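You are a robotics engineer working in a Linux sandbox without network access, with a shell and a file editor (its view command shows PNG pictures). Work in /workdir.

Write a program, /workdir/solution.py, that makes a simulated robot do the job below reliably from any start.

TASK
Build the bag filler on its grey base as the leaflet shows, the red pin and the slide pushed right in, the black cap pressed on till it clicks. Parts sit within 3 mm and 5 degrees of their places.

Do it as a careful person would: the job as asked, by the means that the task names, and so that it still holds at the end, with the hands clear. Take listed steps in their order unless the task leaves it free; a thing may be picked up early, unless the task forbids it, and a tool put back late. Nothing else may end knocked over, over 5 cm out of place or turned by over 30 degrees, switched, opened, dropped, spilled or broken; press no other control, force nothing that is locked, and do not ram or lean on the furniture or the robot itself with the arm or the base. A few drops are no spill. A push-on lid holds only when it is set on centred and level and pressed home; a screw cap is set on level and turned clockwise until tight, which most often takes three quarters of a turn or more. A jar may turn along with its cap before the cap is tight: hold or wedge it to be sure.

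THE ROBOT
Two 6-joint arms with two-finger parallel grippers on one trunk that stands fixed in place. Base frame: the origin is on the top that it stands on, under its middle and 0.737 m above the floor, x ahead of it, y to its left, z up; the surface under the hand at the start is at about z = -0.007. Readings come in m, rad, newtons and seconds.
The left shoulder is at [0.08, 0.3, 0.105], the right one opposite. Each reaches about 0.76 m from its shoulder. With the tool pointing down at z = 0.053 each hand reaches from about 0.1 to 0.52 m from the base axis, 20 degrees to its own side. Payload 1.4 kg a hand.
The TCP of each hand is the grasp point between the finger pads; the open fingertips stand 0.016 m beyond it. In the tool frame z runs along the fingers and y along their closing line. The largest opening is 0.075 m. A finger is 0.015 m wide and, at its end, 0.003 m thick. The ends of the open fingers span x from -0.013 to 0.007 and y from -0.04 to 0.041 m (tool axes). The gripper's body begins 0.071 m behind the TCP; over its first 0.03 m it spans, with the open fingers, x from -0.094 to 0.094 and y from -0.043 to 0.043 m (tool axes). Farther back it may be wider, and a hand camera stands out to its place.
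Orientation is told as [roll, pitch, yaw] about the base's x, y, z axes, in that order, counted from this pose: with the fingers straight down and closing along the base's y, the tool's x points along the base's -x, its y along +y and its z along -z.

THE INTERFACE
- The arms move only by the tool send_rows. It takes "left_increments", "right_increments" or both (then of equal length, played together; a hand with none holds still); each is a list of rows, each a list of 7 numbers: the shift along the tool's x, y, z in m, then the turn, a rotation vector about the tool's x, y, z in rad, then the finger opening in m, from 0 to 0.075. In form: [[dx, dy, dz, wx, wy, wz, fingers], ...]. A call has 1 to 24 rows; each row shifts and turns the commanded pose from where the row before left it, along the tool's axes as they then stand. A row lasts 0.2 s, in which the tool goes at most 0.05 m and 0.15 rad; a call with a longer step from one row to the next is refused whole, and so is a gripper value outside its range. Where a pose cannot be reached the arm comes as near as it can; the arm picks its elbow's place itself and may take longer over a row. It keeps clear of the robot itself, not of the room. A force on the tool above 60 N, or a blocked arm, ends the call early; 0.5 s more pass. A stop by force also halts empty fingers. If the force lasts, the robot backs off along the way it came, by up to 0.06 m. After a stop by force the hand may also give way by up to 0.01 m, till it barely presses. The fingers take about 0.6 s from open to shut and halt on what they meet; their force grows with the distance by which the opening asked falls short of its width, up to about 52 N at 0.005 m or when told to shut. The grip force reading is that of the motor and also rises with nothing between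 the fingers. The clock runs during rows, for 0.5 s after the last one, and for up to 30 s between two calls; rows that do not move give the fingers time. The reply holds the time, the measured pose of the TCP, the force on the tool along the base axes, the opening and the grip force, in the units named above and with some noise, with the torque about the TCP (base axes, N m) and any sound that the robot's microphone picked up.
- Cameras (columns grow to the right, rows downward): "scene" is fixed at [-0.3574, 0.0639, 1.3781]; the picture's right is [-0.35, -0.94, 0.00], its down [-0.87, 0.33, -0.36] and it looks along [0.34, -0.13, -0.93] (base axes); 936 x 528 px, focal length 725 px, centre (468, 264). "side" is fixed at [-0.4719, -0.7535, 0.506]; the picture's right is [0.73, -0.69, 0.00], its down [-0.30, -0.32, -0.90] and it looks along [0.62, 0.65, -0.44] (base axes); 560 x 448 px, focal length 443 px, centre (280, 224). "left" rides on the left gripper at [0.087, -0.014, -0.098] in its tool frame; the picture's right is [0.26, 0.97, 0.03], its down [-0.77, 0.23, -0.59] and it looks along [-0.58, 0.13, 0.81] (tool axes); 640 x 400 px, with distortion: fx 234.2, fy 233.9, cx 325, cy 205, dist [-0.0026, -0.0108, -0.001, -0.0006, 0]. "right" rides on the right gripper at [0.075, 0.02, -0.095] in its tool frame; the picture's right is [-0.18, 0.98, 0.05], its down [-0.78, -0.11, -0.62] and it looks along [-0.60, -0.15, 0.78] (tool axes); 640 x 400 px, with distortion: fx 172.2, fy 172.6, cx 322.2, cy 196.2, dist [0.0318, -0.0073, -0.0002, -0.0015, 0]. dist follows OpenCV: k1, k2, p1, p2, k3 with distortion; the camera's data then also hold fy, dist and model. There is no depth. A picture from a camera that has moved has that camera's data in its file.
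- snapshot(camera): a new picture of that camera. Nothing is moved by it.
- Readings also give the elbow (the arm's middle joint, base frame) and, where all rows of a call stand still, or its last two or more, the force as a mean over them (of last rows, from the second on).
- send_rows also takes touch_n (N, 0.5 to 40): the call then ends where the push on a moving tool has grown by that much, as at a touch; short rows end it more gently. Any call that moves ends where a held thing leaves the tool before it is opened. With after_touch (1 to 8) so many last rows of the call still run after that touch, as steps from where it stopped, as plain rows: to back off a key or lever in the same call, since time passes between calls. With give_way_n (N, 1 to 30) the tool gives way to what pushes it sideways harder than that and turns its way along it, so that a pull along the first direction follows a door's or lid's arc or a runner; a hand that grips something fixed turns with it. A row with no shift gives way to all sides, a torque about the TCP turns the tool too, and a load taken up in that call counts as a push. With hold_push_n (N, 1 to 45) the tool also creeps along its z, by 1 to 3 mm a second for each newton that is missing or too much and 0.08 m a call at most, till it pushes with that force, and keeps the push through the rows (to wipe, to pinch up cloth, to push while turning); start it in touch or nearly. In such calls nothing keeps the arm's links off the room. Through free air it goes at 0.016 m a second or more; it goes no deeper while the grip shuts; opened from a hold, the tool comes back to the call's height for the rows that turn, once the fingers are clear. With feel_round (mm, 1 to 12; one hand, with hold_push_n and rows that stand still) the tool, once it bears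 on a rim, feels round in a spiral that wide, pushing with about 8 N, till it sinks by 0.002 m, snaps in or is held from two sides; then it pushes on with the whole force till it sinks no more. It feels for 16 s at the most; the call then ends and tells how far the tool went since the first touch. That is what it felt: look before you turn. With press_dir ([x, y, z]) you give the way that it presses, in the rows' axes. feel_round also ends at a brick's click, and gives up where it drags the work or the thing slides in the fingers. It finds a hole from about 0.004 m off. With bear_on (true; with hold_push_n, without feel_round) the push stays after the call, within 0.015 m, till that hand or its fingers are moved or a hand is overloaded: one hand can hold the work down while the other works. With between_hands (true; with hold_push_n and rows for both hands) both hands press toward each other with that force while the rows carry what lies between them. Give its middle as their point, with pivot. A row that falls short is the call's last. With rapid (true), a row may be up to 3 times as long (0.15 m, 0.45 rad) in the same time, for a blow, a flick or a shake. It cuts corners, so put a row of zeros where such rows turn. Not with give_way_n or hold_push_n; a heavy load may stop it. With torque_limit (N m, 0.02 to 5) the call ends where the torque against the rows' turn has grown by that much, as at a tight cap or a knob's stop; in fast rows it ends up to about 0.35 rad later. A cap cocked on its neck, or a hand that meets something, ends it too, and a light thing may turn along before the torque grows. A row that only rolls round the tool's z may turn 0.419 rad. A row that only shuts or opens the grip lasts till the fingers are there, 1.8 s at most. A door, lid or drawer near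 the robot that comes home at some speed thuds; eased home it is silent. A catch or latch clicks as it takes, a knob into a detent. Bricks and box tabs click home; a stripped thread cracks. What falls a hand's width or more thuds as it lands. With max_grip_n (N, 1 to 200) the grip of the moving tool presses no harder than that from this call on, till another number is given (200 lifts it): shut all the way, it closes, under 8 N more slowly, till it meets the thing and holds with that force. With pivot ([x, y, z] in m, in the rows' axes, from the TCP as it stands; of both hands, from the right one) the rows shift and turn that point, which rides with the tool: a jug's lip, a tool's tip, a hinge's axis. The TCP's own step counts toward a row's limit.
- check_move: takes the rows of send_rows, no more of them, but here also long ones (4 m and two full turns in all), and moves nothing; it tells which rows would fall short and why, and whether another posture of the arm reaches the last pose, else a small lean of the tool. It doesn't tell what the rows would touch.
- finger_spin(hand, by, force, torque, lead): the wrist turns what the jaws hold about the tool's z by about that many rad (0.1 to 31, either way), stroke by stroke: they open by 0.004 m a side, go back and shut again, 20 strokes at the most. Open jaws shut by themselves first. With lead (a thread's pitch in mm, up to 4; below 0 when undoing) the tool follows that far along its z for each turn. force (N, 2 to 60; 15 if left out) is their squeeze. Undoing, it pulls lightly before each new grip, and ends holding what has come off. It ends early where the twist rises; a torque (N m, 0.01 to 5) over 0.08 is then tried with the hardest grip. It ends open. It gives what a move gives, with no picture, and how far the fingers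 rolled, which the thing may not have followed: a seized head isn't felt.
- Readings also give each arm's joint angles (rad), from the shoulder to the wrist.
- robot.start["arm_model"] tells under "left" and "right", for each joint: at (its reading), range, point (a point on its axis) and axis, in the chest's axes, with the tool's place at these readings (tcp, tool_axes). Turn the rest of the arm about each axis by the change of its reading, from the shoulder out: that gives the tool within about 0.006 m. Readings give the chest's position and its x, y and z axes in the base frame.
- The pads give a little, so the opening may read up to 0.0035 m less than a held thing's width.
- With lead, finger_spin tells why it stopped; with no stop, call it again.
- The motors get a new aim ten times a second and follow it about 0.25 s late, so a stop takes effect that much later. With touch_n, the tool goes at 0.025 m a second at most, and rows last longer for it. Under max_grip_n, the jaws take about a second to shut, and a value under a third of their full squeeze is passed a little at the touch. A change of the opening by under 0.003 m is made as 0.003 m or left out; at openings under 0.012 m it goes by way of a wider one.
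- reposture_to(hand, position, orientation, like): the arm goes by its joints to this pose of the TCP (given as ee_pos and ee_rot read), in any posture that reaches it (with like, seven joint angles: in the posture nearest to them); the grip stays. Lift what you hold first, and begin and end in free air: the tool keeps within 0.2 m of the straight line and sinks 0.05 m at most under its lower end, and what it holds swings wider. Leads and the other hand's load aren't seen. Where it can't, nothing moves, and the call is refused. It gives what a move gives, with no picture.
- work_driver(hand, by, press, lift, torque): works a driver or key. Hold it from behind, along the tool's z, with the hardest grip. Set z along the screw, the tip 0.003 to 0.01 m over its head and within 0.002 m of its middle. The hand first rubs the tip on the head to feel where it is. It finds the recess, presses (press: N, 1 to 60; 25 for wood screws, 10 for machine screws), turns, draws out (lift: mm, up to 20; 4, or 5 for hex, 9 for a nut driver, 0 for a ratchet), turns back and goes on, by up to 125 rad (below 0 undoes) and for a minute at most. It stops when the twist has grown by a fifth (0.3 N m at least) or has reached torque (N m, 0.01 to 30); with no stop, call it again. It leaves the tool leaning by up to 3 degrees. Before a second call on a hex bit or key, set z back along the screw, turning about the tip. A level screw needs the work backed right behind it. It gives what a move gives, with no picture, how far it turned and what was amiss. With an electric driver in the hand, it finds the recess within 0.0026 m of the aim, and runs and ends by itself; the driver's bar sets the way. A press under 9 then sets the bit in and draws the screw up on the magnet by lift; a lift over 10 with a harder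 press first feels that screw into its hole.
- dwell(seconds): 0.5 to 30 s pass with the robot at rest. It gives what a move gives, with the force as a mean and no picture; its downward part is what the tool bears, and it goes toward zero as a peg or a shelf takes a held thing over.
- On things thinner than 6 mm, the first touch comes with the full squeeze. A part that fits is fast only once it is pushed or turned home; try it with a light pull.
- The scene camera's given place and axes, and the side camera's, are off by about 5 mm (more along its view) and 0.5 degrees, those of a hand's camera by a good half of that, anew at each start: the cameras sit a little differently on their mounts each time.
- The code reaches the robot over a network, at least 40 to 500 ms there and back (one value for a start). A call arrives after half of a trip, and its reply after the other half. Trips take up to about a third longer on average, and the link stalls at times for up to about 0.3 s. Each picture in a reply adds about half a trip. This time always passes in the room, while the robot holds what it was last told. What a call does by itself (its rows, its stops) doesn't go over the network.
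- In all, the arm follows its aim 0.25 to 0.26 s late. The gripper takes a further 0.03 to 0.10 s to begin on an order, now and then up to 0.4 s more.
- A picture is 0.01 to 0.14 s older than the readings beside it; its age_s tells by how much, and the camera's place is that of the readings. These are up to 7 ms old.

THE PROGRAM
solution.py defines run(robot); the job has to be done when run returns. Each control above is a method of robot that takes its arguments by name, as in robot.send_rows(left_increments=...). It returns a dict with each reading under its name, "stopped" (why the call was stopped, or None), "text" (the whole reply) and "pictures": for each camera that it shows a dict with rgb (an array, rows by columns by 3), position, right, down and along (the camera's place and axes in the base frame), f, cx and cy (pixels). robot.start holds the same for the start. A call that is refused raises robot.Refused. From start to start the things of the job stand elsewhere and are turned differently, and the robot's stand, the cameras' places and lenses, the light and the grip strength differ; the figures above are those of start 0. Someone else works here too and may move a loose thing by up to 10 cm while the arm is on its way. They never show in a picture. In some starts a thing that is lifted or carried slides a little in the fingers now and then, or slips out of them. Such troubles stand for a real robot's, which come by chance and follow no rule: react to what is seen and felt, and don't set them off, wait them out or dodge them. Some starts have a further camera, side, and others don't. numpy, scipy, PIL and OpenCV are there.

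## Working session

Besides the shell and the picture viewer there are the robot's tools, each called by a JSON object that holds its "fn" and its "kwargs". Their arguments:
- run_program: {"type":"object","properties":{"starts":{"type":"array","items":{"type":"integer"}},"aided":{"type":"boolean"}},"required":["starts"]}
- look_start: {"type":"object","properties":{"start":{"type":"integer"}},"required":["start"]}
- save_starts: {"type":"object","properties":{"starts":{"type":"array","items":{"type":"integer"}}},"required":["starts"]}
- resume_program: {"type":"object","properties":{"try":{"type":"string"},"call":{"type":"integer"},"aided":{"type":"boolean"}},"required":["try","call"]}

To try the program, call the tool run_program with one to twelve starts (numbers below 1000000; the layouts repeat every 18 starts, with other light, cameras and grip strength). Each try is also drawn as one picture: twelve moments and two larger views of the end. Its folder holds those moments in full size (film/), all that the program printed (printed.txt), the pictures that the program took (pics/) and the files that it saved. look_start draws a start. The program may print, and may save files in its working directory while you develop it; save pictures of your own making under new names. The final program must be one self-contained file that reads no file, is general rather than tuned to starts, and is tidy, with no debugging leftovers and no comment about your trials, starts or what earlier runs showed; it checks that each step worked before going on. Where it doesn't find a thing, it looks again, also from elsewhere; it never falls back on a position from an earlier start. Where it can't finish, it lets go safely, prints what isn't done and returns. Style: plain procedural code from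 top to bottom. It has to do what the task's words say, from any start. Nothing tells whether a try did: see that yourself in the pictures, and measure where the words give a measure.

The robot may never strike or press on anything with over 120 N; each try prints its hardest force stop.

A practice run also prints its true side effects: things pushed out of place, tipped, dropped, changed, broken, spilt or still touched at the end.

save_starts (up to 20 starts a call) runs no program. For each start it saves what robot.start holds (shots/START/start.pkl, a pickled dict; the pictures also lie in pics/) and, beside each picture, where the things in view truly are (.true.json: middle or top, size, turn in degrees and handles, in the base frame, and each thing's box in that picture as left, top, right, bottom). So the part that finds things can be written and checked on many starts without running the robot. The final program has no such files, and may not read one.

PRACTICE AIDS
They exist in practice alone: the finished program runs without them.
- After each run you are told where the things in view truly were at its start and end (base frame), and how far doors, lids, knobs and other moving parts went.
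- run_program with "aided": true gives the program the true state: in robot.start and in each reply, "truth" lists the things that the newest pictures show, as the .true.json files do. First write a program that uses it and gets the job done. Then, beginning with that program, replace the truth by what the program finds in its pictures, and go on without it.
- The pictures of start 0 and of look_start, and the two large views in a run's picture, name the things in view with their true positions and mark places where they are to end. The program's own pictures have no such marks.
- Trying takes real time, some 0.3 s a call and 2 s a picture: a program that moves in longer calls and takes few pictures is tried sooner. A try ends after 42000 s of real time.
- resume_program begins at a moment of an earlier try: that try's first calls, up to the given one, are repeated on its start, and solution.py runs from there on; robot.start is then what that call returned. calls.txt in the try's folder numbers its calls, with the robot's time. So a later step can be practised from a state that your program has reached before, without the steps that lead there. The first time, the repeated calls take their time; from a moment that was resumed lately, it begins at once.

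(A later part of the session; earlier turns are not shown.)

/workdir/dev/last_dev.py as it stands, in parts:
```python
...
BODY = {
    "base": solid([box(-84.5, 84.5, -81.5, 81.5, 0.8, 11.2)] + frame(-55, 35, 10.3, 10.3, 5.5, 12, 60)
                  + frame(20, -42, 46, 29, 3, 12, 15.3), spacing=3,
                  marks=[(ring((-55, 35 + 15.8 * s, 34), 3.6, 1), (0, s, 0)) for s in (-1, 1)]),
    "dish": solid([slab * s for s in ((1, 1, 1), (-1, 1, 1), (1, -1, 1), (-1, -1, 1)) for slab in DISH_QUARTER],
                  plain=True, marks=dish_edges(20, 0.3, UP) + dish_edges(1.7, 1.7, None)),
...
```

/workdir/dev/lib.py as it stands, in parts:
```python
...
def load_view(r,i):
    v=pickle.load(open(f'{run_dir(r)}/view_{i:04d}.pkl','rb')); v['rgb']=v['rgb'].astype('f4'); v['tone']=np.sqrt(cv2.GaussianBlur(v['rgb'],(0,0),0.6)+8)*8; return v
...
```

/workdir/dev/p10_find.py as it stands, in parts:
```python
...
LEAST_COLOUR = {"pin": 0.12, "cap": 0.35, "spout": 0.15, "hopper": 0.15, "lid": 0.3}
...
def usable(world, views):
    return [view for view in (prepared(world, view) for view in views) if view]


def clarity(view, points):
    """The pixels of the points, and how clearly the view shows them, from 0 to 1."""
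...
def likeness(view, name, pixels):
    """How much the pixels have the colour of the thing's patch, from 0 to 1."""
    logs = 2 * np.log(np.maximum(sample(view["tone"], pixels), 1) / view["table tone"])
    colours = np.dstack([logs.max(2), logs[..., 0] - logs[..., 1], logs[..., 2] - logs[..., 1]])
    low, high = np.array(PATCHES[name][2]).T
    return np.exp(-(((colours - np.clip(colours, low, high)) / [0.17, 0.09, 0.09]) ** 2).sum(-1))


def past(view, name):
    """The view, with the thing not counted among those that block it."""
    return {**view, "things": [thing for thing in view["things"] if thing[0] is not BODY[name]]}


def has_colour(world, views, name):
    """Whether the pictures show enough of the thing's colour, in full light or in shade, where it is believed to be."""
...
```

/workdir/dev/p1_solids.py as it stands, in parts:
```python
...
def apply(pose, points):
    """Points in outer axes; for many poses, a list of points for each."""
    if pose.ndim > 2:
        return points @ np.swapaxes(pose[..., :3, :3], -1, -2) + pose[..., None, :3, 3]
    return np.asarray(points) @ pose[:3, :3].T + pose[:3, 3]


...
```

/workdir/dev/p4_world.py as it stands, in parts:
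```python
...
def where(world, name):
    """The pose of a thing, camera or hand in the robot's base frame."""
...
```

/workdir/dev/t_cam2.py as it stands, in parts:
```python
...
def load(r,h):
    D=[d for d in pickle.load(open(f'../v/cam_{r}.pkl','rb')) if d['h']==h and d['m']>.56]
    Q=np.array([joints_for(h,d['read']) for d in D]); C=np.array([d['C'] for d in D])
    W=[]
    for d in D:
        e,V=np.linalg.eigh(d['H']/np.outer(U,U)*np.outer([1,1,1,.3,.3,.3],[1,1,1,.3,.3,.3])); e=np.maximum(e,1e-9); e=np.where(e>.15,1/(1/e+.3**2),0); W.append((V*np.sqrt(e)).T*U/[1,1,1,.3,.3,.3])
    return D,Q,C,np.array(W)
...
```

```bash
cd /workdir/dev; for f in p*.py; do diff -u bak12/$f $f; done | head -500
```

```text
--- bak12/p10_find.py	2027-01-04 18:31:15.455468955 +0000
+++ p10_find.py	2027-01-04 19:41:14.856277632 +0000
@@ -18,8 +18,10 @@
     "column": ((0, 0, 104), 13, [(-9, -0.45)] + GREY),
 }
 SURE = {"leaflet": 0.27, "board": 0.3, "pin": 0.3, "column": 0.4, "head": 0.42, "spout": 0.42}
+LEAST_COLOUR = {"pin": 0.12, "cap": 0.35, "spout": 0.15, "hopper": 0.15, "lid": 0.3}
 ALIKE_UPSIDE_DOWN = ("dish", "cap")
 CRADLED = shift(-0.0705, -0.126, 0.024) @ turn(0, -np.pi / 2)
+ROLLING_ROOM = 0.12
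 CELL = 0.005
 TOP = np.stack(np.meshgrid(np.arange(-27, 135) * CELL, np.arange(-141, 177) * CELL, 0, indexing="ij"), -1)[:, :, 0]
 
@@ -61,6 +63,21 @@
     return np.exp(-(((colours - np.clip(colours, low, high)) / [0.17, 0.09, 0.09]) ** 2).sum(-1))
 
 
+def past(view, name):
+    """The view, with the thing not counted among those that block it."""
+    return {**view, "things": [thing for thing in view["things"] if thing[0] is not BODY[name]]}
+
+
+def has_colour(world, views, name):
+    """Whether the pictures show enough of the thing's colour, in full light or in shade, where it is believed to be."""
+    surplus = 0.0
+    for view in usable(world, views) if name in LEAST_COLOUR else ():
+        pixels, weights = clarity(past(view, name), apply(where(world, name), BODY[name]["inside"][:200]))
+        alike = [likeness({**view, "table tone": light * view["table tone"]}, name, pixels[None])[0] for light in (1, 0.6)]
+        surplus += (np.max(alike, 0) - LEAST_COLOUR[name]) @ weights
+    return surplus >= 0
+
+
 def nearness(world, name, points):
     """A weight that is less for points far from where the thing has fallen, if it has."""
     if name not in world["fallen"]:
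@@ -73,6 +90,8 @@
     points = apply(where(world, "table"), TOP.reshape(-1, 3) + UP * (height + 3 * MM))
     coarse, size, sums = points.reshape(TOP.shape)[1::3, 1::3], PATCHES[name][1] * MM / CELL, 0
     plumb = points.reshape(TOP.shape)[:, :, None] - np.linspace(0, height - 2 * MM, 3)[:, None] * UP
+    if "wall" in world and symmetry(name) > 4:
+        world = {**world, "wall": world["wall"] + ROLLING_ROOM}
     open_table = gaps(surroundings(world, ["board", "base"])[:-1], plumb, 0.0, 0.01) > 6 * MM
     for view in views:
         pixels = project(view, apply(inv(view["eye"]), points)).reshape(TOP.shape[:2] + (2,))
@@ -136,12 +155,11 @@
     moves = np.stack(np.meshgrid(*[np.arange(-3, 4)] * 2), -1).reshape(-1, 1, 2)
     ratings = np.zeros((len(rated), 2))
     for i, (_, view) in enumerate(rated):
-        things = [thing for thing in view["things"] if thing[0] is not body]
-        edges = visible_edges(view, view["eye"], body, pose, [(body, pose)] + things)
+        edges = visible_edges(view, view["eye"], body, pose, [(body, pose)] + past(view, name)["things"])
         if len(edges[0]) > 11:
             pixels, normals, _ = edge_pixels(view, view["eye"], pose, *edges)
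             agreement = edge_agreement(view["directions"], pixels + moves, normals) - 1.6 / np.sqrt(len(normals))
-            pixels, weights = clarity({**view, "things": things}, inside)
+            pixels, weights = clarity(past(view, name), inside)
             colours = likeness(view, name, pixels[None] + moves[agreement.argmax()])[0]
             ratings[i] = agreement.max(), colours @ weights / (weights.sum() + 1e-6)
     edges, colour = np.average(ratings, 0, [weight for weight, _ in rated])
--- bak12/p10b_survey.py	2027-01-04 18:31:15.455495825 +0000
+++ p10b_survey.py	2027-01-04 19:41:14.856700702 +0000
@@ -11,8 +11,8 @@
     slack = spread(6, 6, 3, 8, 8, 5) if name in world["fallen"] else spread(6, 6, 1, 1, 1, 5)
     if not view or not recognise(world, [view], names, [unsure(world, name, slack)]) or name in PARTS and sunk(world, name):
         return view, False
-    clear = prepared(world, view)
-    return view, not clear or evidence(name, [(1.0, clear)], where(world, name))[0] > 0.45
+    rated = [(1.0, clear) for clear in usable(world, [view])]
+    return view, has_colour(world, [view], name) and (not rated or evidence(name, rated, where(world, name))[0] > 0.45)
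 
 
 def next_spot(world, name, views, last, looked):
@@ -42,7 +42,6 @@
             looked.append(next_spot(world, name, views, last, looked))
             view = look_at(world, HANDS, looked[-1] + 0.03 * about_z(6)[:, :3, 0], OVERHEAD, 0.26)
         views += [view] * bool(view) + [see(world, "scene")]
-        world["doubtful"].add(name)
         if find(world, name, views) > 0.9:
             world["doubtful"].discard(name)
     return False
@@ -86,7 +85,7 @@
             world["doubtful"].discard(name)
     doubtful = sorted(world["doubtful"], key=lambda name: -BODY[name]["corners"][:, 2].max())
     missing = [name for name in doubtful if not locate(world, name, views)]
-    world["rightmost"] = min([pose[1, 3] for _, pose in placed(world)], default=0.0)
+    world.update(rightmost=min([pose[1, 3] for _, pose in placed(world)], default=0.0), wall=wall_offset(world))
     for hand in HANDS if known(world, "base") else ():
         park(world, OTHER[hand])
         for side in ((0, HANDS[hand], 1.5), (-1, 0, 0.8)):
@@ -101,8 +100,7 @@
     views = usable(world, [see(world, "scene")])
     for name in ["base"] + loose_parts(world):
         pose = where(world, name)
-        rated = best_views([{**view, "things": [thing for thing in view["things"] if thing[0] is not BODY[name]]} for view in views],
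-                           apply(pose, BODY[name]["middle"]), BODY[name]["radius"])
+        rated = best_views([past(view, name) for view in views], apply(pose, BODY[name]["middle"]), BODY[name]["radius"])
         if rated and rated[0][0] > 0.6 and evidence(name, rated, pose)[0] < 0.25:
             locate(world, name)
 
--- bak12/p11_steps.py	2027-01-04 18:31:15.455516175 +0000
+++ p11_steps.py	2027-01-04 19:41:14.857749732 +0000
@@ -13,6 +13,8 @@
     """Shuts the fingers on the part, which centres it between them. Tells whether they hold it."""
     set_jaws(world, hand, 0.0)
     if not -4 * MM < world["opening"][hand] - grip["width"] < 3 * MM:
+        if world["opening"][hand] < grip["width"] / 2:
+            forget(world, name)
         return False
     attach(world, name, hand)
     world["held width"] = world["opening"][hand]
@@ -89,7 +91,8 @@
     if glide(world, hand, where(world, name) @ grip["pose"], pace=0.3) and squeeze(world, hand, name, grip):
         plan["origin"], start = where(world, name), where(world, hand)
         glide(world, hand, shift(plan["lift"]) @ start, 8 * MM, 0.3)
-        if see_held(world, [see(world, hand)], name):
+        view = see(world, hand)
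+        if see_held(world, [view], name) or not edge_pieces(world, view, shapes_of([name])):
             return True
         glide(world, hand, shift(0.05 * plan["lift"]) @ start, 3 * MM, 0.2)
     let_go(world, hand, grip["opening"], parent)
@@ -251,7 +254,8 @@
     """Finds how the part lies at its place. Tells whether the pictures show it there."""
     views = [view for view in views if view and see_work(world, view)]
     raised = where(world, PARTS[name]["parent"])[:3, :3].T @ way_out(world, name) * PARTS[name]["depth"] / 2
-    return bool(views) and recognise(world, views, [name], [unsure(world, name, slack), unsure(world, name, 2 * slack, raised)])
+    others = [unsure(world, name, slack), unsure(world, name, 2 * slack, raised)]
+    return bool(views) and recognise(world, views, [name], others) and has_colour(world, views, name)
 
 
 def side_view(world, name, hands):
--- bak12/p4_world.py	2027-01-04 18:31:15.455617625 +0000
+++ p4_world.py	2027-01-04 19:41:14.849593632 +0000
@@ -166,6 +166,7 @@
 def forget(world, name):
     """Sets a thing, with all that rides on it, aside: far under the spot where it last was."""
     believe(world, name, "table", shift(where(world, name)[:3, 3] * [1, 1, 0] + ASIDE), np.zeros(6))
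+    world["doubtful"] = world["doubtful"] | {name}
 
 
 def known(world, name):
--- bak12/p6_room.py	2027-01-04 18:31:15.455660415 +0000
+++ p6_room.py	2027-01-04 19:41:14.855539942 +0000
@@ -26,13 +26,20 @@
     return next((name for name in BODY if world["parent"][name] == hand), None)
 
 
+def wall_offset(world):
+    """How far the side wall of the leaflet's bay must lie beyond its nearest possible place.
+
+    It is well beyond all things as they are laid out, and just beyond those that get near it later."""
+    ends = [(body["radius"] if "wall" in world and body["radius"] < 0.09 else 0.09)
+            - apply(inv(where(world, "leaflet")) @ pose, body["middle"])[0] for body, pose in placed(world) + STAND]
+    return max(world.get("wall", 0.0), max(ends) - 0.5)
+
+
 def surroundings(world, leave_out=()):
-    """All that stands still, as (body, pose). The side wall of the leaflet's bay lies beyond all things."""
+    """All that stands still, as (body, pose); the table comes last."""
     things = placed(world, list(leave_out) + [held_by(world, hand) for hand in HANDS]) + STAND
     if known(world, "leaflet"):
-        bay = where(world, "leaflet")
-        middles = [apply(pose, body["middle"]) for body, pose in placed(world) + STAND]
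-        things.append((BAY, bay @ shift(min(0.0, apply(inv(bay), middles)[:, 0].min() + 0.41), 0, 0)))
+        things.append((BAY, where(world, "leaflet") @ shift(-wall_offset(world), 0, 0)))
     return things + [(TABLE, where(world, "table"))]
 
 
--- bak12/p7_move.py	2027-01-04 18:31:15.455678805 +0000
+++ p7_move.py	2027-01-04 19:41:14.850910972 +0000
@@ -21,7 +21,6 @@
 def lose(world, name, how):
     """Notes where a part has left the fingers against the plan, and breaks off the work on it with a RuntimeError."""
     world["fallen"][name] = where(world, name)[:2, 3]
-    world["doubtful"].add(name)
     forget(world, name)
     raise RuntimeError(f"the {name} {how}")
 
--- bak12/p9_grips.py	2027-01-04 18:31:15.455716625 +0000
+++ p9_grips.py	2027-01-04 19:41:14.858487972 +0000
@@ -194,7 +194,12 @@
     lift = UP * 0.05 if world["parent"][name] == "table" else lifts[0]
     here = work_costs(world, name, holds, where(world, name)[None], lift, 0.06, -4 * MM)[:, 0]
     taking = here.min(1) + prices
-    giving = 1.5 * ((work_costs(world, name, holds, poses, lifts).min(2) + outs).min(1) + prices)
+    endwise = [abs(PARTS[name]["way"] @ (PARTS[name]["pose"] @ grip["pose"])[:3, 1]) > 0.9 for grip in holds]
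+    for spare in (0.08, 0.045, 0.015):
+        giving = 1.5 * ((work_costs(world, name, holds, poses, lifts, spare).min(2) + outs).min(1) + prices)
+        giving[endwise] = np.inf
+        if np.isfinite(giving.min()):
+            break
     best = (here.min(1) + giving).argmin()
     cost, stop = np.inf if len(shun) else here[best].min() + giving[best], []
     for any_side, extra in ((False, 3.5), (True, 10)):
@@ -210,7 +215,7 @@
 def destination(world, name, plan, poses, lifts, prices=0):
     """The best of the poses for letting go of the part as it is now held, or None. Turns the part's frame to suit."""
     grip = {**plan["grip"], "pose": inv(world["value"][name])}
-    costs = work_costs(world, name, [grip], poses, lifts, 0.02, -1.5 * MM)[0] + np.reshape(prices, (-1, 1))
+    costs = work_costs(world, name, [grip], poses, lifts, 0.01, -1.5 * MM)[0] + np.reshape(prices, (-1, 1))
     pose, twist = np.unravel_index(costs.argmin(), costs.shape)
     if not np.isfinite(costs.min()):
         return None
```

```bash
cd /workdir/dev; cat t_phantom.py; cat harness.py; cat lib.py
```

```text
"""collects fits of parts at their places, where they truly are and where they are not"""
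from lib import *
def one(r):
    F=load_fits(r); out=[]; rng=np.random.default_rng(0); done=set(); by={}
    for f in F:
        if list(f['names'])!=['base',*PARTS][:len(f['names'])] or f['id'] in done or f['match']<.55: continue
        done.add(f['id']); w=f['after']; w['built']=list(f['names']); rest=[n for n in PARTS if n not in w['built']]
        if not rest: continue
        n=rest[0]; T=f['truth']
        if n not in T: there=None
        else: there=np.linalg.norm(np.array(T[n]['centre'])-apply(goal_of(w,n),BODY[n]['middle']))
        if there is not None and there<.012 and w['parent'][n] not in HANDS:
            by.setdefault((n,True),[]).append(f)
            if len(rest)>1: by.setdefault((rest[1],False),[]).append(f)
    for (n,real),fs in by.items():
        for f in [fs[i] for i in rng.permutation(len(fs))[:2]]:
            v=load_view(r,f['id'])
            if v['camera']=='scene camera': continue
            w=at_readings({**f['after'],'read':v['read']},v['read']); p=PARTS[n]
            believe(w,n,p['parent'],p['pose'],spread(2,2,2,3,3,3))
            slack=spread(2, 4, 2, 2, 2, 2) if n == "pin" else spread(4, 4, 4, 6, 6, 6)
            raised = where(w, p["parent"])[:3, :3].T @ way_out(w, n) * p["depth"] / 2
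            res=[fit(x,v,shapes_of([n])) for x in (w,unsure(w,n,slack),unsure(w,n,2*slack,raised))]
            k=np.argmax([m-.05*(i>0) for i,(m,_) in enumerate(res)]); m,a=res[k]
            out.append((r,f['id'],n,real,m,{**a,'cov':a['cov'].astype('f2'),'robot':None}))
    return out
if __name__=='__main__':
    from multiprocessing import Pool
    R=[d.split('/')[-1] for d in sorted(glob.glob('/workdir/runs/03[69]*')) if os.path.exists(d+'/log.pkl')]
    with Pool(2) as p: A=sum(p.map(one,R),[])
    pickle.dump(A,open('phantom.pkl','wb'))
    for n in PARTS:
        for real in (True,False): print(n,real,np.sort([int(a[4]*100) for a in A if a[2]==n and a[3]==real]))
# ======================================================== DEV HARNESS
import pickle as _pk, time as _time, base64 as _b64, zlib as _zl, sys as _sys
np.set_printoptions(linewidth=220, formatter={'float': lambda x: f'{x:.1f}'})
U = np.array([1e3] * 3 + [57.3] * 3)
TRUE={'base':'filler base','dish':'spill dish','column':'filler column','pin':'red locking pin','head':'filler head','cap':'column cap','spout':'bag spout','slide':'portion slide','cover':'slide cover','hopper':'cracker hopper','lid':'hopper lid','board':'filler parts board','leaflet':'filler leaflet'}
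DEV = {"calls": 0, "log": [], "fits": [], "pics": 0, "truth": {}, "file": None, "t0": _time.time()}
def log(*a):
    if DEV["file"] is None: DEV["file"] = open("log.txt", "w")
    print(f'[{DEV["calls"]}]', *a, file=DEV["file"], flush=True)
class Logged:
    def __init__(s, robot): s.robot, s.start, s.Refused = robot, robot.start, robot.Refused
    def __getattr__(s, name):
        def call(**kw):
            r = getattr(s.robot, name)(**kw); DEV["calls"] += 1
            if name == "snapshot": DEV["pics"] += 1
            if r.get("truth"):
                ts = r["truth"]["things"] if isinstance(r["truth"], dict) else r["truth"]
                if name == "snapshot": DEV["truth"] = {n: t for t in ts for n, k in TRUE.items() if k == t["name"]}
            extra = [l for l in r["text"].split("\n") if l.strip() and "joints allow" not in l and not l.startswith(("left_", "right_", "clock", "chest", "stops so far"))] if name != "snapshot" else []
            if extra and not DEV.get("quiet"): log("   ", name, {k: v for k, v in kw.items() if "increments" not in k}, " | ".join(extra)[:400])
            DEV["log"].append((DEV["calls"], name, kw, {k: v for k, v in r.items() if k != "pictures"}))
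            return r
        return call
def bare(world): return {k: v for k, v in world.items() if k != "robot"}
def checkpoint(world, label):
    _pk.dump(bare(world), open(f'cp_{DEV["calls"]:04d}_{label}.pkl', "wb")); log("== checkpoint", label, f'{_time.time() - DEV["t0"]:.0f}s')
def restored(robot):
    world = _pk.loads(_zl.decompress(_b64.b64decode(RESUME[1]))); world["robot"] = robot; world["fallen"] = {}; DEV["calls"] = RESUME[0]
    robot.start = {**robot.start, "pictures": {h: robot.robot.snapshot(camera=h)["pictures"][h] for h in HANDS}}; DEV["calls"] += 2; return world
def true_pose(n, t):
    R = turn(2, np.radians(t['yaw']))
    if n == 'pin': R = R @ turn(0, -np.pi / 2)
    return shift(t['centre']) @ R @ shift(-BODY[n]['middle'])
def off_truth(world, n):
    t = DEV["truth"].get(n)
    if t is None or not known(world, n): return ""
    p = where(world, n); yaw = np.degrees(np.arctan2(p[1, 0], p[0, 0]))
    return f'err {(apply(p, BODY[n]["middle"]) - t["centre"]) * 1e3} yaw {(yaw - t["yaw"] + 45) % 90 - 45:.1f} tilt {np.degrees(np.arccos(np.clip(p[2, 2], -1, 1))):.1f}/{t["tilt"]}'
_see, _fit, _view_of = see, fit, view_of
def view_of(p): return {**_view_of(p), "rgb": p["rgb"]}
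def see(world, camera):
    view = _see(world, camera); view["id"] = DEV["calls"]
    if not DEV.get("nopics"):
        _pk.dump({**view, "rgb": view["rgb"].astype("u1"), "tone": None}, open(f'view_{view["id"]:04d}.pkl', "wb"))
    del view["rgb"]
    return view
_rec = recognise
def small(w): return {k: (dict(w[k]) if isinstance(w[k], dict) else w[k].astype("f4") if k == "cov" else w[k]) for k in ("value", "parent", "read", "opening", "mount", "cov")}
def fit(world, view, shapes):
    match, fitted = _fit(world, view, shapes); DEV.setdefault("m", []).append(match); return match, fitted
def recognise(world, views, names, others=(), **kw):
    before = small(world); was = where(world, names[0]); DEV["m"] = []; ok = _rec(world, views, names, others, **kw)
    if not DEV.get("mute"):
        with open("fits.pkl", "ab") as f:
            for v in views: _pk.dump((v.get("id"), names, max(DEV["m"]), before, {k: v for k, v in small(world).items() if k != "cov"}, DEV["truth"]), f)
        ms = " ".join("/".join(f"{m * 100:.0f}" for m in DEV["m"][i:i + len(views)]) for i in range(0, len(DEV["m"]), len(views)))
        if not (DEV.get("brief") and ok and names[0] == "base"): log(" see", ",".join(v["camera"][0] + str(v.get("id")) for v in views), names[0] + "+" * (len(names) - 1), ms, "moved" if ok else "NOT SEEN", between(was, where(world, names[0])) * U, off_truth(world, names[0]))
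    return ok
def finish():
    _pk.dump(DEV["log"], open("log.pkl", "wb")); log("end", f'{_time.time() - DEV["t0"]:.0f}s', DEV["pics"], "pics")
def from_truth(world):
    ts = world["robot"].start["truth"]; ts = ts["things"] if isinstance(ts, dict) else ts
    T = {n: t for t in ts for n, k in TRUE.items() if k == t["name"]}; T = {**KNOWN, **T}
    z = T["base"]["foot_top_z"][0]; d = spread(5, 5, .3, .2, .2, 2)
    for n, t in T.items():
        p = shift(0, 0, -z) @ true_pose(n, t)
        if n in ("board", "leaflet") or abs(p[2, 3]) < 0.002: p[2, 3] = 0
        believe(world, n, "table", nudged(p, world["dice"].normal(0, 1, 6) * spread(3, 3, 0, 0, 0, 1)), d)
def state(w,h,label,ref=None):
    r=w['reply']; log(label,'pos',between(ref,w['read'][h])*U if ref is not None else '', 'lead',np.degrees(lead(w,h)),'F',np.array(r.get(h+'_mean force',r[h+'_wrist_force'])))
def off_goal(w,n):
    g=goal_of(w,n); b=where(w,'base')[:3,:3]; d=between(g,where(w,n)); return np.r_[d[:3]@b,d[3:]@b]*U
def calibrate(w):
    for h in HANDS: fit_fingers(w,{**view_of(w['robot'].start['pictures'][h]),'camera':h+' camera'},h)
    for h in HANDS: park(w,h)
    for h in HANDS:
        for side in ((0,HANDS[h],1.5),(-1,0,0.8),(0,0,1)):
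            v=look_at(w,[h],outline_of(w,'base'),[side],0.24); recognise(w,[v],['base'])
        log(h,np.degrees(w['value'][h+' error']),w['value']['table'][2,3]*1e3)
        park(w,h)
import pickle,json,glob,os,sys,time
ORDER=open('/workdir/dev/order.txt').read().split()
for f in ORDER: exec(compile(open(f'/workdir/dev/{f}.py').read(),f,'exec'))
np.set_printoptions(precision=2,suppress=True,linewidth=200)
TRUE={'base':'filler base','dish':'spill dish','column':'filler column','pin':'red locking pin','head':'filler head','cap':'column cap','spout':'bag spout','slide':'portion slide','cover':'slide cover','hopper':'cracker hopper','lid':'hopper lid','board':'filler parts board','leaflet':'filler leaflet'}
def truth(s):
    out={}
    for f in glob.glob(f'/workdir/shots/{s}/pics/*.true.json'):
        for t in json.load(open(f))['things']: out[t['name']]=t
    return {n:out[k] for n,k in TRUE.items() if k in out}
def true_pose(n,t):
    R=turn(2,np.radians(t['yaw']))
    if n=='pin': R=R@turn(0,-np.pi/2)
    return shift(t['centre'])@R@shift(-BODY[n]['middle'])
class Stub:
    def __init__(s,n): s.start=pickle.load(open(f'/workdir/shots/{n}/start.pkl','rb'))
STARTS=sorted(int(f.split('/')[-2]) for f in glob.glob('/workdir/shots/*/start.pkl'))
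def tile(ims,w):
    ims=list(ims)
    while len(ims)%w: ims.append(np.zeros_like(ims[0]))
    return np.vstack([np.hstack(ims[i:i+w]) for i in range(0,len(ims),w)])
def draw(world,view,names,px=360,centre=None,size=None,label='',dots=True):
    cam=where(world,view['camera']); n=names[0]
    c=apply(where(world,n),BODY[n]['middle']) if centre is None else centre; size=size or BODY[n]['radius']*2.3+.01
    e=cam[:3,3]; z=unit(c-e); x=unit(np.cross(z,[0.001,0,1])); y=np.cross(z,x)
    a,b=np.meshgrid(*[np.linspace(-size/2,size/2,px)]*2)
    uv=project(view,apply(inv(cam),c+a[...,None]*x+b[...,None]*y)); im=sample(view['rgb'],uv)*in_picture(view,uv,0)[...,None]
    im=((im.clip(0,255)/255)**0.65*255).astype('u1')[...,::-1].copy()
    for k,(n,o,P,T) in enumerate(edge_pieces(world,view,shapes_of([n for n in names if known(world,n)])) if dots else []):
        d=apply(where(world,n),P)-e; d=d/(d@z)[:,None]*np.linalg.norm(c-e)
        for u,v in zip(d@x,d@y): cv2.circle(im,(int(((u/size+.5)*(px-1))*16),int(((v/size+.5)*(px-1))*16)),12,[(255,0,255),(0,200,0),(0,120,255)][k%3],-1,cv2.LINE_AA,4)
    cv2.putText(im,str(label),(4,16),0,0.5,(0,0,0),3); cv2.putText(im,str(label),(4,16),0,0.5,(0,255,255),1)
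    return im
U=np.array([1e3]*3+[57.3]*3)
LAYOUTS=[0,1,2,3,4,5,24,7,8,9,10,11,12,13,14,15,16,17]
def true_world(s):
    w=new_world(Stub(s)); T={}
    for k in STARTS:
        if k%18==s%18: T={**truth(k),**T}
    T.update(truth(s)); z=T['base']['foot_top_z'][0]; w['value']['table']=shift(0,0,z); d=spread(1,1,.3,.2,.2,1)
    for n,t in T.items():
        p=true_pose(n,t)
        if n=='column' and t['tilt']>45: p=shift(t['centre'])@turn(2,np.radians(t['yaw']))@turn(0,np.pi/2)@shift(-BODY[n]['middle'])
        if n in('board','leaflet'): p[2,3]=z
        believe(w,n,'table',shift(0,0,-z)@p,d)
    if 'board' not in T: believe(w,'board','table',shift(where(w,'pin')[:3,3]*[1,1,0])@turn(2,np.radians(T['pin']['yaw']))@shift(.0705,.126,0),d)
    if 'leaflet' not in T: believe(w,'leaflet','table',shift(where(w,'base')[:3,3]*[1,1,0]+[.33,0,0])@turn(2,-1.62),d)
    w['doubtful']=set(); w['rightmost']=min(p[1,3] for _,p in placed(w)); return w
def plot(series,w=420,h=300,xl=None,yl=None,label=''):
    im=np.full((h,w,3),255,'u1'); A=np.vstack([np.c_[x,y] for x,y in series]); xl=xl or (A[:,0].min(),A[:,0].max()); yl=yl or (A[:,1].min(),A[:,1].max())
    P=lambda x,y:(int((np.clip(x,*xl)-xl[0])/(xl[1]-xl[0])*(w-20)+10),int(h-10-(np.clip(y,*yl)-yl[0])/(yl[1]-yl[0])*(h-20)))
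    cv2.line(im,P(0,yl[0]),P(0,yl[1]),(200,)*3); cv2.line(im,P(xl[0],0),P(xl[1],0),(200,)*3); cv2.rectangle(im,(0,0),(w-1,h-1),(0,0,0))
    for k,(x,y) in enumerate(series):
        for a,b in zip(x,y): cv2.circle(im,P(a,b),2,[(200,0,0),(0,0,220),(0,150,0),(0,0,0)][k%4],-1)
    cv2.putText(im,f'{label} x{xl[0]:.2g}..{xl[1]:.2g} y{yl[0]:.2g}..{yl[1]:.2g}',(6,14),0,0.45,(0,0,0)); return im
def run_dir(r): return sorted(glob.glob(f'/workdir/runs/{r}*'))[0]
def load_view(r,i):
    v=pickle.load(open(f'{run_dir(r)}/view_{i:04d}.pkl','rb')); v['rgb']=v['rgb'].astype('f4'); v['tone']=np.sqrt(cv2.GaussianBlur(v['rgb'],(0,0),0.6)+8)*8; return v
def load_fits(r):
    out=[]; f=open(f'{run_dir(r)}/fits.pkl','rb')
    while f.peek(1):
        i,names,m,b,a,T=pickle.load(f); b['cov']=b['cov'].astype(float); out.append(dict(id=i,names=names,match=m,before=b,after={**b,**a},truth=T))
    return out
def show(r,items,px=400,cols=4,dots=True):
    """items: (view id, names[, centre offset in first's frame (mm), size mm])"""
    F=load_fits(r); ims=[]
    for it in items:
        f=[f for f in F if f['id']==it[0]][-1]; v=load_view(r,it[0]); w={**f['after'],'read':v['read']}; names=it[1].split('+')
        c,s=(apply(where(w,names[0]),np.array(it[2])*MM),it[3]*MM) if len(it)>2 else (None,None)
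        for d in ([0,1] if dots==2 else [dots]): ims.append(draw(w,v,names,px,c,s,f"{it[0]} {f['match']:.2f}",d))
    cv2.imwrite('/workdir/v/a.png',tile(ims,cols))
def load_survey(s):
    st,V,T=pickle.load(open(glob.glob(f'/workdir/runs/*_start{s}/survey.pkl')[-1],'rb'))
    for v in V: v['rgb']=cv2.imdecode(v['rgb'],1).astype('f4'); v['tone']=np.sqrt(cv2.GaussianBlur(v['rgb'],(0,0),0.6)+8)*8
    r=Stub.__new__(Stub); r.start=st; return r,V,{**truth(s),**T}
def joint_log(r):
    """per send_rows call: n, hand, commanded joints per row, measured joints before and after, reply"""
    L=pickle.load(open(run_dir(r)+'/log.pkl','rb')); out=[]; aim={}; last={}
    s=int(run_dir(r).split('start')[-1]); 
    if os.path.exists(run_dir(r)+'/start.pkl'): st=pickle.load(open(run_dir(r)+'/start.pkl','rb'))
    else: st={h:read_pose(Stub(s).start,h) for h in HANDS}
    aim=dict(st); last=dict(st)
    for n,name,kw,rep in L:
        if name!='send_rows': continue
        h='left' if 'left_increments' in kw else 'right'; P=[aim[h]]
        for row in kw[h+'_increments']: P.append(P[-1]@nudged(np.eye(4),np.array(row[:6])))
        now=read_pose(rep,h); out.append((n,h,joints_for(h,np.array(P)),joints_for(h,last[h]),joints_for(h,now),rep)); last[h]=now
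        aim[h]=now if rep['stopped'] or 'out of reach' in rep['text'] else P[-1]
    return out
def joint_read(rep,h):
    q=np.array(rep[h+'_joint angles']); s=HANDS[h]; return np.array([-s*q[0],q[1],q[3]-np.pi/2,q[4],s*(q[5]-np.pi/2),-s*q[6]])
def load_cp(r,label):
    w=pickle.load(open(glob.glob(f'{run_dir(r)}/cp_*{label}.pkl')[0],'rb')); s=int(run_dir(r).split('start')[-1])
    w['fallen']=w.get('fallen') if isinstance(w.get('fallen'),dict) else {}; w['robot']=Stub(s if s in STARTS else [k for k in STARTS if k%18==s%18][0]); return w
def reads_at(r,n):
    L=pickle.load(open(run_dir(r)+'/log.pkl','rb')); rep=[l[3] for l in L if l[0]<=n and l[1]=='send_rows'][-1]; return {h:read_pose(rep,h) for h in HANDS},rep
def log(*a): print(*a)
def truth_at(r,c,n):
    out=None
    for k,name,kw,rep in pickle.load(open(run_dir(r)+'/log.pkl','rb')):
        if k<=c and rep.get('truth'):
            for t in (rep['truth']['things'] if isinstance(rep['truth'],dict) else rep['truth']):
                if t['name']==TRUE[n]: out=(t['centre'],t['tilt'],t['yaw'])
    return out
```

```bash
cd /workdir/dev; cat p10b_survey.py p12_main.py
```

```text
# ---------------------------------------------------------------- keeping track of where things are

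OVERHEAD = [(0, 0, 1), (-1, 0, 1)]
SWINGS = [(0, 0), (-0.75, -0.65), (-1.5, -1.3)], [(0.7, 0.75), (1.35, 1.5)]


def look_over(world, name):
    """A close picture of the thing where it is believed to be, or None; and whether it shows the thing."""
    view = look_at(world, HANDS, outline_of(world, name), OVERHEAD[name == "column":], 0.17 + BODY[name]["radius"] / 2)
    names = world["built"] if name == "base" else [name]
    slack = spread(6, 6, 3, 8, 8, 5) if name in world["fallen"] else spread(6, 6, 1, 1, 1, 5)
    if not view or not recognise(world, [view], names, [unsure(world, name, slack)]) or name in PARTS and sunk(world, name):
        return view, False
    rated = [(1.0, clear) for clear in usable(world, [view])]
    return view, has_colour(world, [view], name) and (not rated or evidence(name, rated, where(world, name))[0] > 0.45)


def next_spot(world, name, views, last, looked):
    """Where to look for a lost thing: by turns where little is seen near its last place, and where it seems to be."""
    views = usable(world, views)
    if len(looked) % 2 and views:
        spots = likely_tiles(world, name, views, PATCHES[name][0][2] * MM, 0.04)
    else:
        spots = apply(where(world, "table"), TOP[::6, ::6].reshape(-1, 3) + 0.015 * UP)
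        spots = spots[gaps(surroundings(world, ["board", "base"])[:-1], spots[:, None], 0.0) > 0.01]
        seen = np.minimum(sum(clarity(view, spots)[1] for view in views), 1)
        spots = spots[np.argsort(0.07 * len(looked) * seen + np.linalg.norm(spots - last, axis=1))]
    return next((spot for spot in spots if all(np.linalg.norm((spot - other)[:2]) > 0.07 for other in looked)), last)


def locate(world, name, views=()):
    """Makes sure by a close look of where the thing is, and searches for it if it is not there. Tells whether it is found."""
    views, looked, last = list(views), [], where(world, name)[:3, 3] * [1, 1, 0]
    for _ in range(14):
        if known(world, name):
            view, there = look_over(world, name)
            if there:
                world["doubtful"].discard(name)
                return True
            forget(world, name)
        else:
            looked.append(next_spot(world, name, views, last, looked))
            view = look_at(world, HANDS, looked[-1] + 0.03 * about_z(6)[:, :3, 0], OVERHEAD, 0.26)
        views += [view] * bool(view) + [see(world, "scene")]
        if find(world, name, views) > 0.9:
            world["doubtful"].discard(name)
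    return False


def look_round(world, swings):
    """Pictures from high over the table, with the arms swung in turn. The left one minds a wall not yet seen."""
    views = []
    for pair in swings:
        for hand, swing in zip(HANDS, pair):
            joints = LOOKOUT + np.eye(6)[0] * (min(swing, 0) if hand == "left" and not known(world, "leaflet") else swing)
            if room(world, hand, joints[None], carried_by(world, hand, 0.075), surroundings(world))[0] < 0.025:
                joints = LOOKOUT
            if travel(world, hand, joints):
                views.append(see(world, hand))
        views.append(see(world, "scene"))
    return views


def survey(world):
    """Finds all things, and the arms' errors with them. Gives the names of the parts that are not found."""
    for hand in HANDS:
        fit_fingers(world, {**view_of(world["robot"].start["pictures"][hand]), "camera": hand + " camera"}, hand)
    views = [see(world, "scene")]
    for hand in HANDS:
        rise(world, hand)
    for swings, enough in zip(SWINGS, (0.9, 0.6)):
        fresh = look_round(world, swings)
        views += fresh
        for name in ("hopper", "spout", "head", "lid"):
            if not known(world, name) and find(world, name, views, 0.8, 2):
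                world["doubtful"].discard(name)
        for view in fresh:
            if view["camera"] != "scene camera" and placed(world):
                recognise(world, [view], [name for name in BODY if known(world, name)])
        for name in ("board", "leaflet"):
            if not known(world, name):
                find(world, name, views, enough)
    for name in ("base", "hopper", "spout", "head", "lid", "slide", "cover", "dish", "column", "cap", "pin"):
        if not known(world, name) and find(world, name, views) > 0.85 and name != "column":
            world["doubtful"].discard(name)
    doubtful = sorted(world["doubtful"], key=lambda name: -BODY[name]["corners"][:, 2].max())
    missing = [name for name in doubtful if not locate(world, name, views)]
    world.update(rightmost=min([pose[1, 3] for _, pose in placed(world)], default=0.0), wall=wall_offset(world))
    for hand in HANDS if known(world, "base") else ():
        park(world, OTHER[hand])
        for side in ((0, HANDS[hand], 1.5), (-1, 0, 0.8)):
            view = look_at(world, [hand], outline_of(world, "base"), [side], 0.24)
            if view and not see_work(world, view) and not locate(world, "base"):
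                return missing + ["base"]
    return missing


def check_table(world):
    """Looks from afar whether the work and the loose parts still lie where they did, and finds those that don't."""
    views = usable(world, [see(world, "scene")])
    for name in ["base"] + loose_parts(world):
        pose = where(world, name)
        rated = best_views([past(view, name) for view in views], apply(pose, BODY[name]["middle"]), BODY[name]["radius"])
        if rated and rated[0][0] > 0.6 and evidence(name, rated, pose)[0] < 0.25:
            locate(world, name)


def find_hole(world):
    """Turns the column's frame so that its cross hole runs along y, as close looks show. Tells whether they do."""
    near = np.stack(np.meshgrid([-1.5, 0, 1.5], 0, np.arange(-3, 3.1, 1.5)), -1).reshape(-1, 1, 3)
    darkness = np.full(2, np.nan)
    for rising in (0.6, 0.9, 0.4, 0.7):
        pose = where(world, "column")
        headings = np.pi / 4 + np.arange(4) * np.pi / 2 if np.isnan(darkness).sum() != 1 else np.pi * (np.isnan(darkness[0]) / 2 + np.arange(2))
        sides = (pose @ turn(2, headings))[:, :3, 0] + 0.7 * rising * UP
        view = look_at(world, HANDS, apply(pose, [(0, 0, 0.022), (0, 0, 0.04)]), sides, 0.15)
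        if not view or not recognise(world, [view], ["column"]):
            continue
        camera = where(world, view["camera"])
        for i, face in enumerate(where(world, "column") @ about_z(4)):
            mouth = apply(face, [(0, 0.012, 0.022)])
            if unit(camera[:3, 3] - mouth) @ face[:3, 1] > 0.35 and unhidden(camera[:3, 3], mouth, blockers(world, view)):
                inner, outer = (np.log(sample(view["tone"], project(view, apply(inv(camera) @ face, points * MM))).mean(2))
                                for points in (ring((0, 10, 22), radius, 1)[0] + near for radius in (1.7, 6)))
                darkness[i % 2] = np.fmax(darkness[i % 2], (np.quantile(outer, 0.25, axis=1) - inner.mean(1)).max())
        across = np.diff(np.nan_to_num(darkness, nan=0.05))[0]
        if abs(across) > 0.07:
            world["value"]["column"] = world["value"]["column"] @ turn(2, np.pi / 2 * (across > 0))
            return True
    return False


# ---------------------------------------------------------------- the job

def plan_step(world, name):
    """The part to move next and the plan for that: this one, or first a loose one that is much in its way."""
    seed = world["dice"].integers(1000)
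    plan = plan_carry({**world, "dice": np.random.default_rng(seed)}, name)
    ends = np.array([where(world, name), goal_of(world, name)])[:, :3, 3]
    options = [(plan["cost"], name, plan)]
    for other in loose_parts(world) if plan["cost"] > 7.5 else ():
        if other != name and gaps([(BODY[other], where(world, other))], ends, 0.0, 0.2) < 0.11:
            without = {**at_readings(world, world["read"]), "dice": np.random.default_rng(seed)}
            forget(without, other)
            cost = plan_carry(without, name)["cost"] + 1
            if cost < plan["cost"]:
                aside = plan_carry(world, other, ends)
                options.append((cost + 0.3 * aside["cost"], other, aside))
    return min(options, key=lambda option: option[0])[1:]


def move_on(world, name):
    """Takes one part, and puts it in its place, on a spot for a better grip, or out of this one's way.

    Tells whether it stayed in the fingers. One that slips out over its place is taken to have fallen into it."""
    moved, plan = plan_step(world, name)
    log(moved, plan["hand"], f'cost {plan["cost"]:.1f}', "spots", len(plan["spots"]), inv(plan["grip"]["pose"])[:3, 3] * 1e3, plan["grip"]["pose"][:3, 2], plan["grip"]["pose"][:3, 1])
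    part, hand, tool, kept = PARTS[name], plan["hand"], where(world, moved) @ plan["twist"] @ plan["grip"]["pose"], True
    try:
        if np.isfinite(plan["cost"]) and park(world, OTHER[hand]) and pick(world, moved, plan):
            deliver(world, moved, plan)
        else:
            world["failed"][hand].append(tool)
    except RuntimeError as trouble:
        print(trouble)
        log(trouble)
        kept, off = False, np.linalg.norm((where(world, name) - goal_of(world, name))[:2, 3])
        if moved == name and off < 0.03 + part["depth"] * (name == "pin"):
            believe(world, name, part["parent"], part["pose"], spread(2, 2, 2, 3, 3, 3))
            world["doubtful"].discard(name)
    if moved != name:
        locate(world, moved)
    return kept


def build_in(world, name):
    """Works at the part until it sits in its place. Tells whether it does."""
    part = PARTS[name]
    world.update(failed={hand: [] for hand in HANDS}, clicked=False)
    for attempt in range(12):
        if world["parent"][name] == "table":
            check_table(world)
            if not known(world, "base") or not locate(world, name):
                return False
            if name == "column" and not find_hole(world):
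                continue
        kept = move_on(world, name)
        if world["parent"][name] != "table" and seat(world, name, HANDS if kept else (), min(1 + 0.15 * attempt, 1.6)):
            rest_on(world, name, part["parent"], part["pose"], spread(1, 1, 0.5, 0.7, 0.7, 1))
            world["built"].append(name)
            return True
    return False


def still_home(world, name):
    """Looks again whether a built part sits in its place, and puts it right if it doesn't. Tells whether it does."""
    part = PARTS[name]
    slack = spread(*(3 * np.abs(part["pose"][:3, :3] @ part["push"])), 0, 0, 0) if part["force"] else spread(4, 4, 2, 4, 4, 5)
    for hands, leeway in ((HANDS, 1), (["left"], 1.2), (["right"], 1.4)):
        believe(world, name, part["parent"], part["pose"], spread(0.7, 0.7, 0.4, 0.7, 0.7, 0.7) + slack / 3 * bool(part["force"]))
        if inspect(world, name, [side_view(world, name, hands)], slack) and misfit(world, name) < leeway:
            log("still", name, off_goal(world, name), misfit(world, name))
            return True
        log("NOT still", name, off_goal(world, name), misfit(world, name))
        if part["force"]:
            return push_home(world, name)
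    world["built"].remove(name)
    forget(world, name)
    return build_in(world, name)


def build(world):
    """Does the job. Gives the names of the parts that are not in place."""
    for name in survey(world):
        print(f"the {name} was not found at first")
    for name in PARTS:
        if not (known(world, "base") and build_in(world, name) and (name != "pin" or still_home(world, "dish"))):
            return [name for name in PARTS if name not in world["built"]]
    return [name for name in ("pin", "slide") if not still_home(world, name)]


def run(robot):
    world = new_world(robot)
    undone = build(world)
    for hand in HANDS:
        if not park(world, hand):
            rise(world, hand)
    print("not in place: " + ", ".join(undone) if undone else "the bag filler is built")
```

```bash
cd /workdir/dev; export OMP_NUM_THREADS=1 OPENBLAS_NUM_THREADS=1; cat > t.py <<'E'
from lib import *
A=pickle.load(open('phantom.pkl','rb'))
res={}
for r,i,n,real,m,w in A:
    if n not in LEAST_COLOUR: continue
    w={**w,'cov':w['cov'].astype(float),'fallen':{}}
    v=load_view(r,i)
    vs=usable(w,[v]); val=np.nan
    for view in vs:
        pixels, weights = clarity(past(view, n), apply(where(w, n), BODY[n]["inside"][:200]))
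        alike = [likeness({**view, "table tone": light * view["table tone"]}, n, pixels[None])[0] for light in (1, 0.6)]
        val=np.max(alike,0)@weights/(weights.sum()+1e-9)
    res.setdefault((n,real),[]).append((round(m,2),round(float(val),2),bool(has_colour(w,[v],n)),r,i))
for k,v in res.items():
    print(k,len(v),'ok',sum(x[2] for x in v), np.sort([x[1] for x in v]))
    print('   ',[x for x in v if x[2]!=k[1] and (k[1] or x[0]>.3)])
E
time python3 t.py
```

```text
('pin', False) 32 ok 0 [0. 0. 0. 0. 0. 0. 0. 0. 0. 0. 0. 0. 0. 0. 0. 0. 0. 0. 0. 0. 0. 0. 0. 0. 0. 0. 0. 0. 0. 0. 0. 0.]
    []
('pin', True) 26 ok 26 [0.6  0.66 0.75 0.77 0.78 0.8  0.82 0.82 0.84 0.85 0.88 0.88 0.9  0.92 0.94 0.95 0.95 0.97 0.98 0.98 0.98 0.99 0.99 0.99 1.   1.  ]
    []
('cap', False) 29 ok 3 [0.   0.   0.   0.   0.   0.01 0.01 0.02 0.03 0.04 0.04 0.05 0.05 0.06 0.07 0.08 0.11 0.15 0.15 0.15 0.17 0.21 0.23 0.24 0.29 0.34 0.49 0.64 0.72]
    [(np.float64(0.65), 0.49, True, '036_start48', 201), (np.float64(0.62), 0.72, True, '039_start210', 228), (np.float64(0.52), 0.64, True, '039_start214', 249)]
('cap', True) 30 ok 30 [0.75 0.85 0.86 0.87 0.88 0.89 0.89 0.89 0.9  0.9  0.91 0.93 0.93 0.93 0.94 0.94 0.95 0.95 0.95 0.95 0.96 0.97 0.97 0.98 0.98 0.98 0.98 0.99 0.99 1.  ]
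    []
('spout', False) 30 ok 5 [0. 0. 0. 0. 0. 0. 0. 0. 0. 0. 0. 0. 0. 0. 0. 0. 0. 0. 0. 0. 0. 0. 0. 0. 0. 0. 0. 0. 0. 0.]
    []
('spout', True) 30 ok 30 [0.48 0.7  0.72 0.79 0.79 0.85 0.87 0.89 0.9  0.91 0.91 0.91 0.91 0.91 0.91 0.91 0.91 0.92 0.92 0.93 0.94 0.95 0.95 0.96 0.96 0.96 0.96 0.96 0.96 0.97]
    []
('hopper', False) 30 ok 0 [0.   0.   0.   0.   0.   0.   0.   0.   0.   0.   0.   0.   0.   0.   0.   0.   0.   0.   0.   0.   0.   0.   0.   0.   0.   0.   0.   0.   0.01 0.05]
    []
('hopper', True) 30 ok 30 [0.68 0.71 0.74 0.78 0.79 0.79 0.79 0.84 0.84 0.84 0.85 0.86 0.87 0.88 0.89 0.89 0.9  0.9  0.91 0.91 0.92 0.92 0.93 0.94 0.95 0.96 0.96 0.96 0.98 0.98]
    []
('lid', False) 30 ok 5 [0.   0.   0.   0.   0.   0.01 0.01 0.01 0.01 0.01 0.02 0.02 0.02 0.03 0.03 0.04 0.04 0.05 0.07 0.07 0.09 0.1  0.15 0.16 0.26 0.34 0.42 0.46 0.67 0.94]
    [(np.float64(0.54), 0.94, True, '036_start49', 436), (np.float64(0.48), 0.46, True, '036_start51', 466), (np.float64(0.48), 0.42, True, '036_start52', 537), (np.float64(0.4), 0.67, True, '036_start60', 511), (np.float64(0.5), 0.34, True, '039_start211', 451)]
('lid', True) 30 ok 30 [0.74 0.75 0.75 0.76 0.76 0.76 0.76 0.76 0.76 0.77 0.77 0.79 0.8  0.81 0.81 0.81 0.81 0.81 0.82 0.82 0.83 0.83 0.84 0.84 0.84 0.85 0.85 0.86 0.87  nan]
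    []
real	0m19.720s
user	0m18.214s
sys	0m1.212s
```

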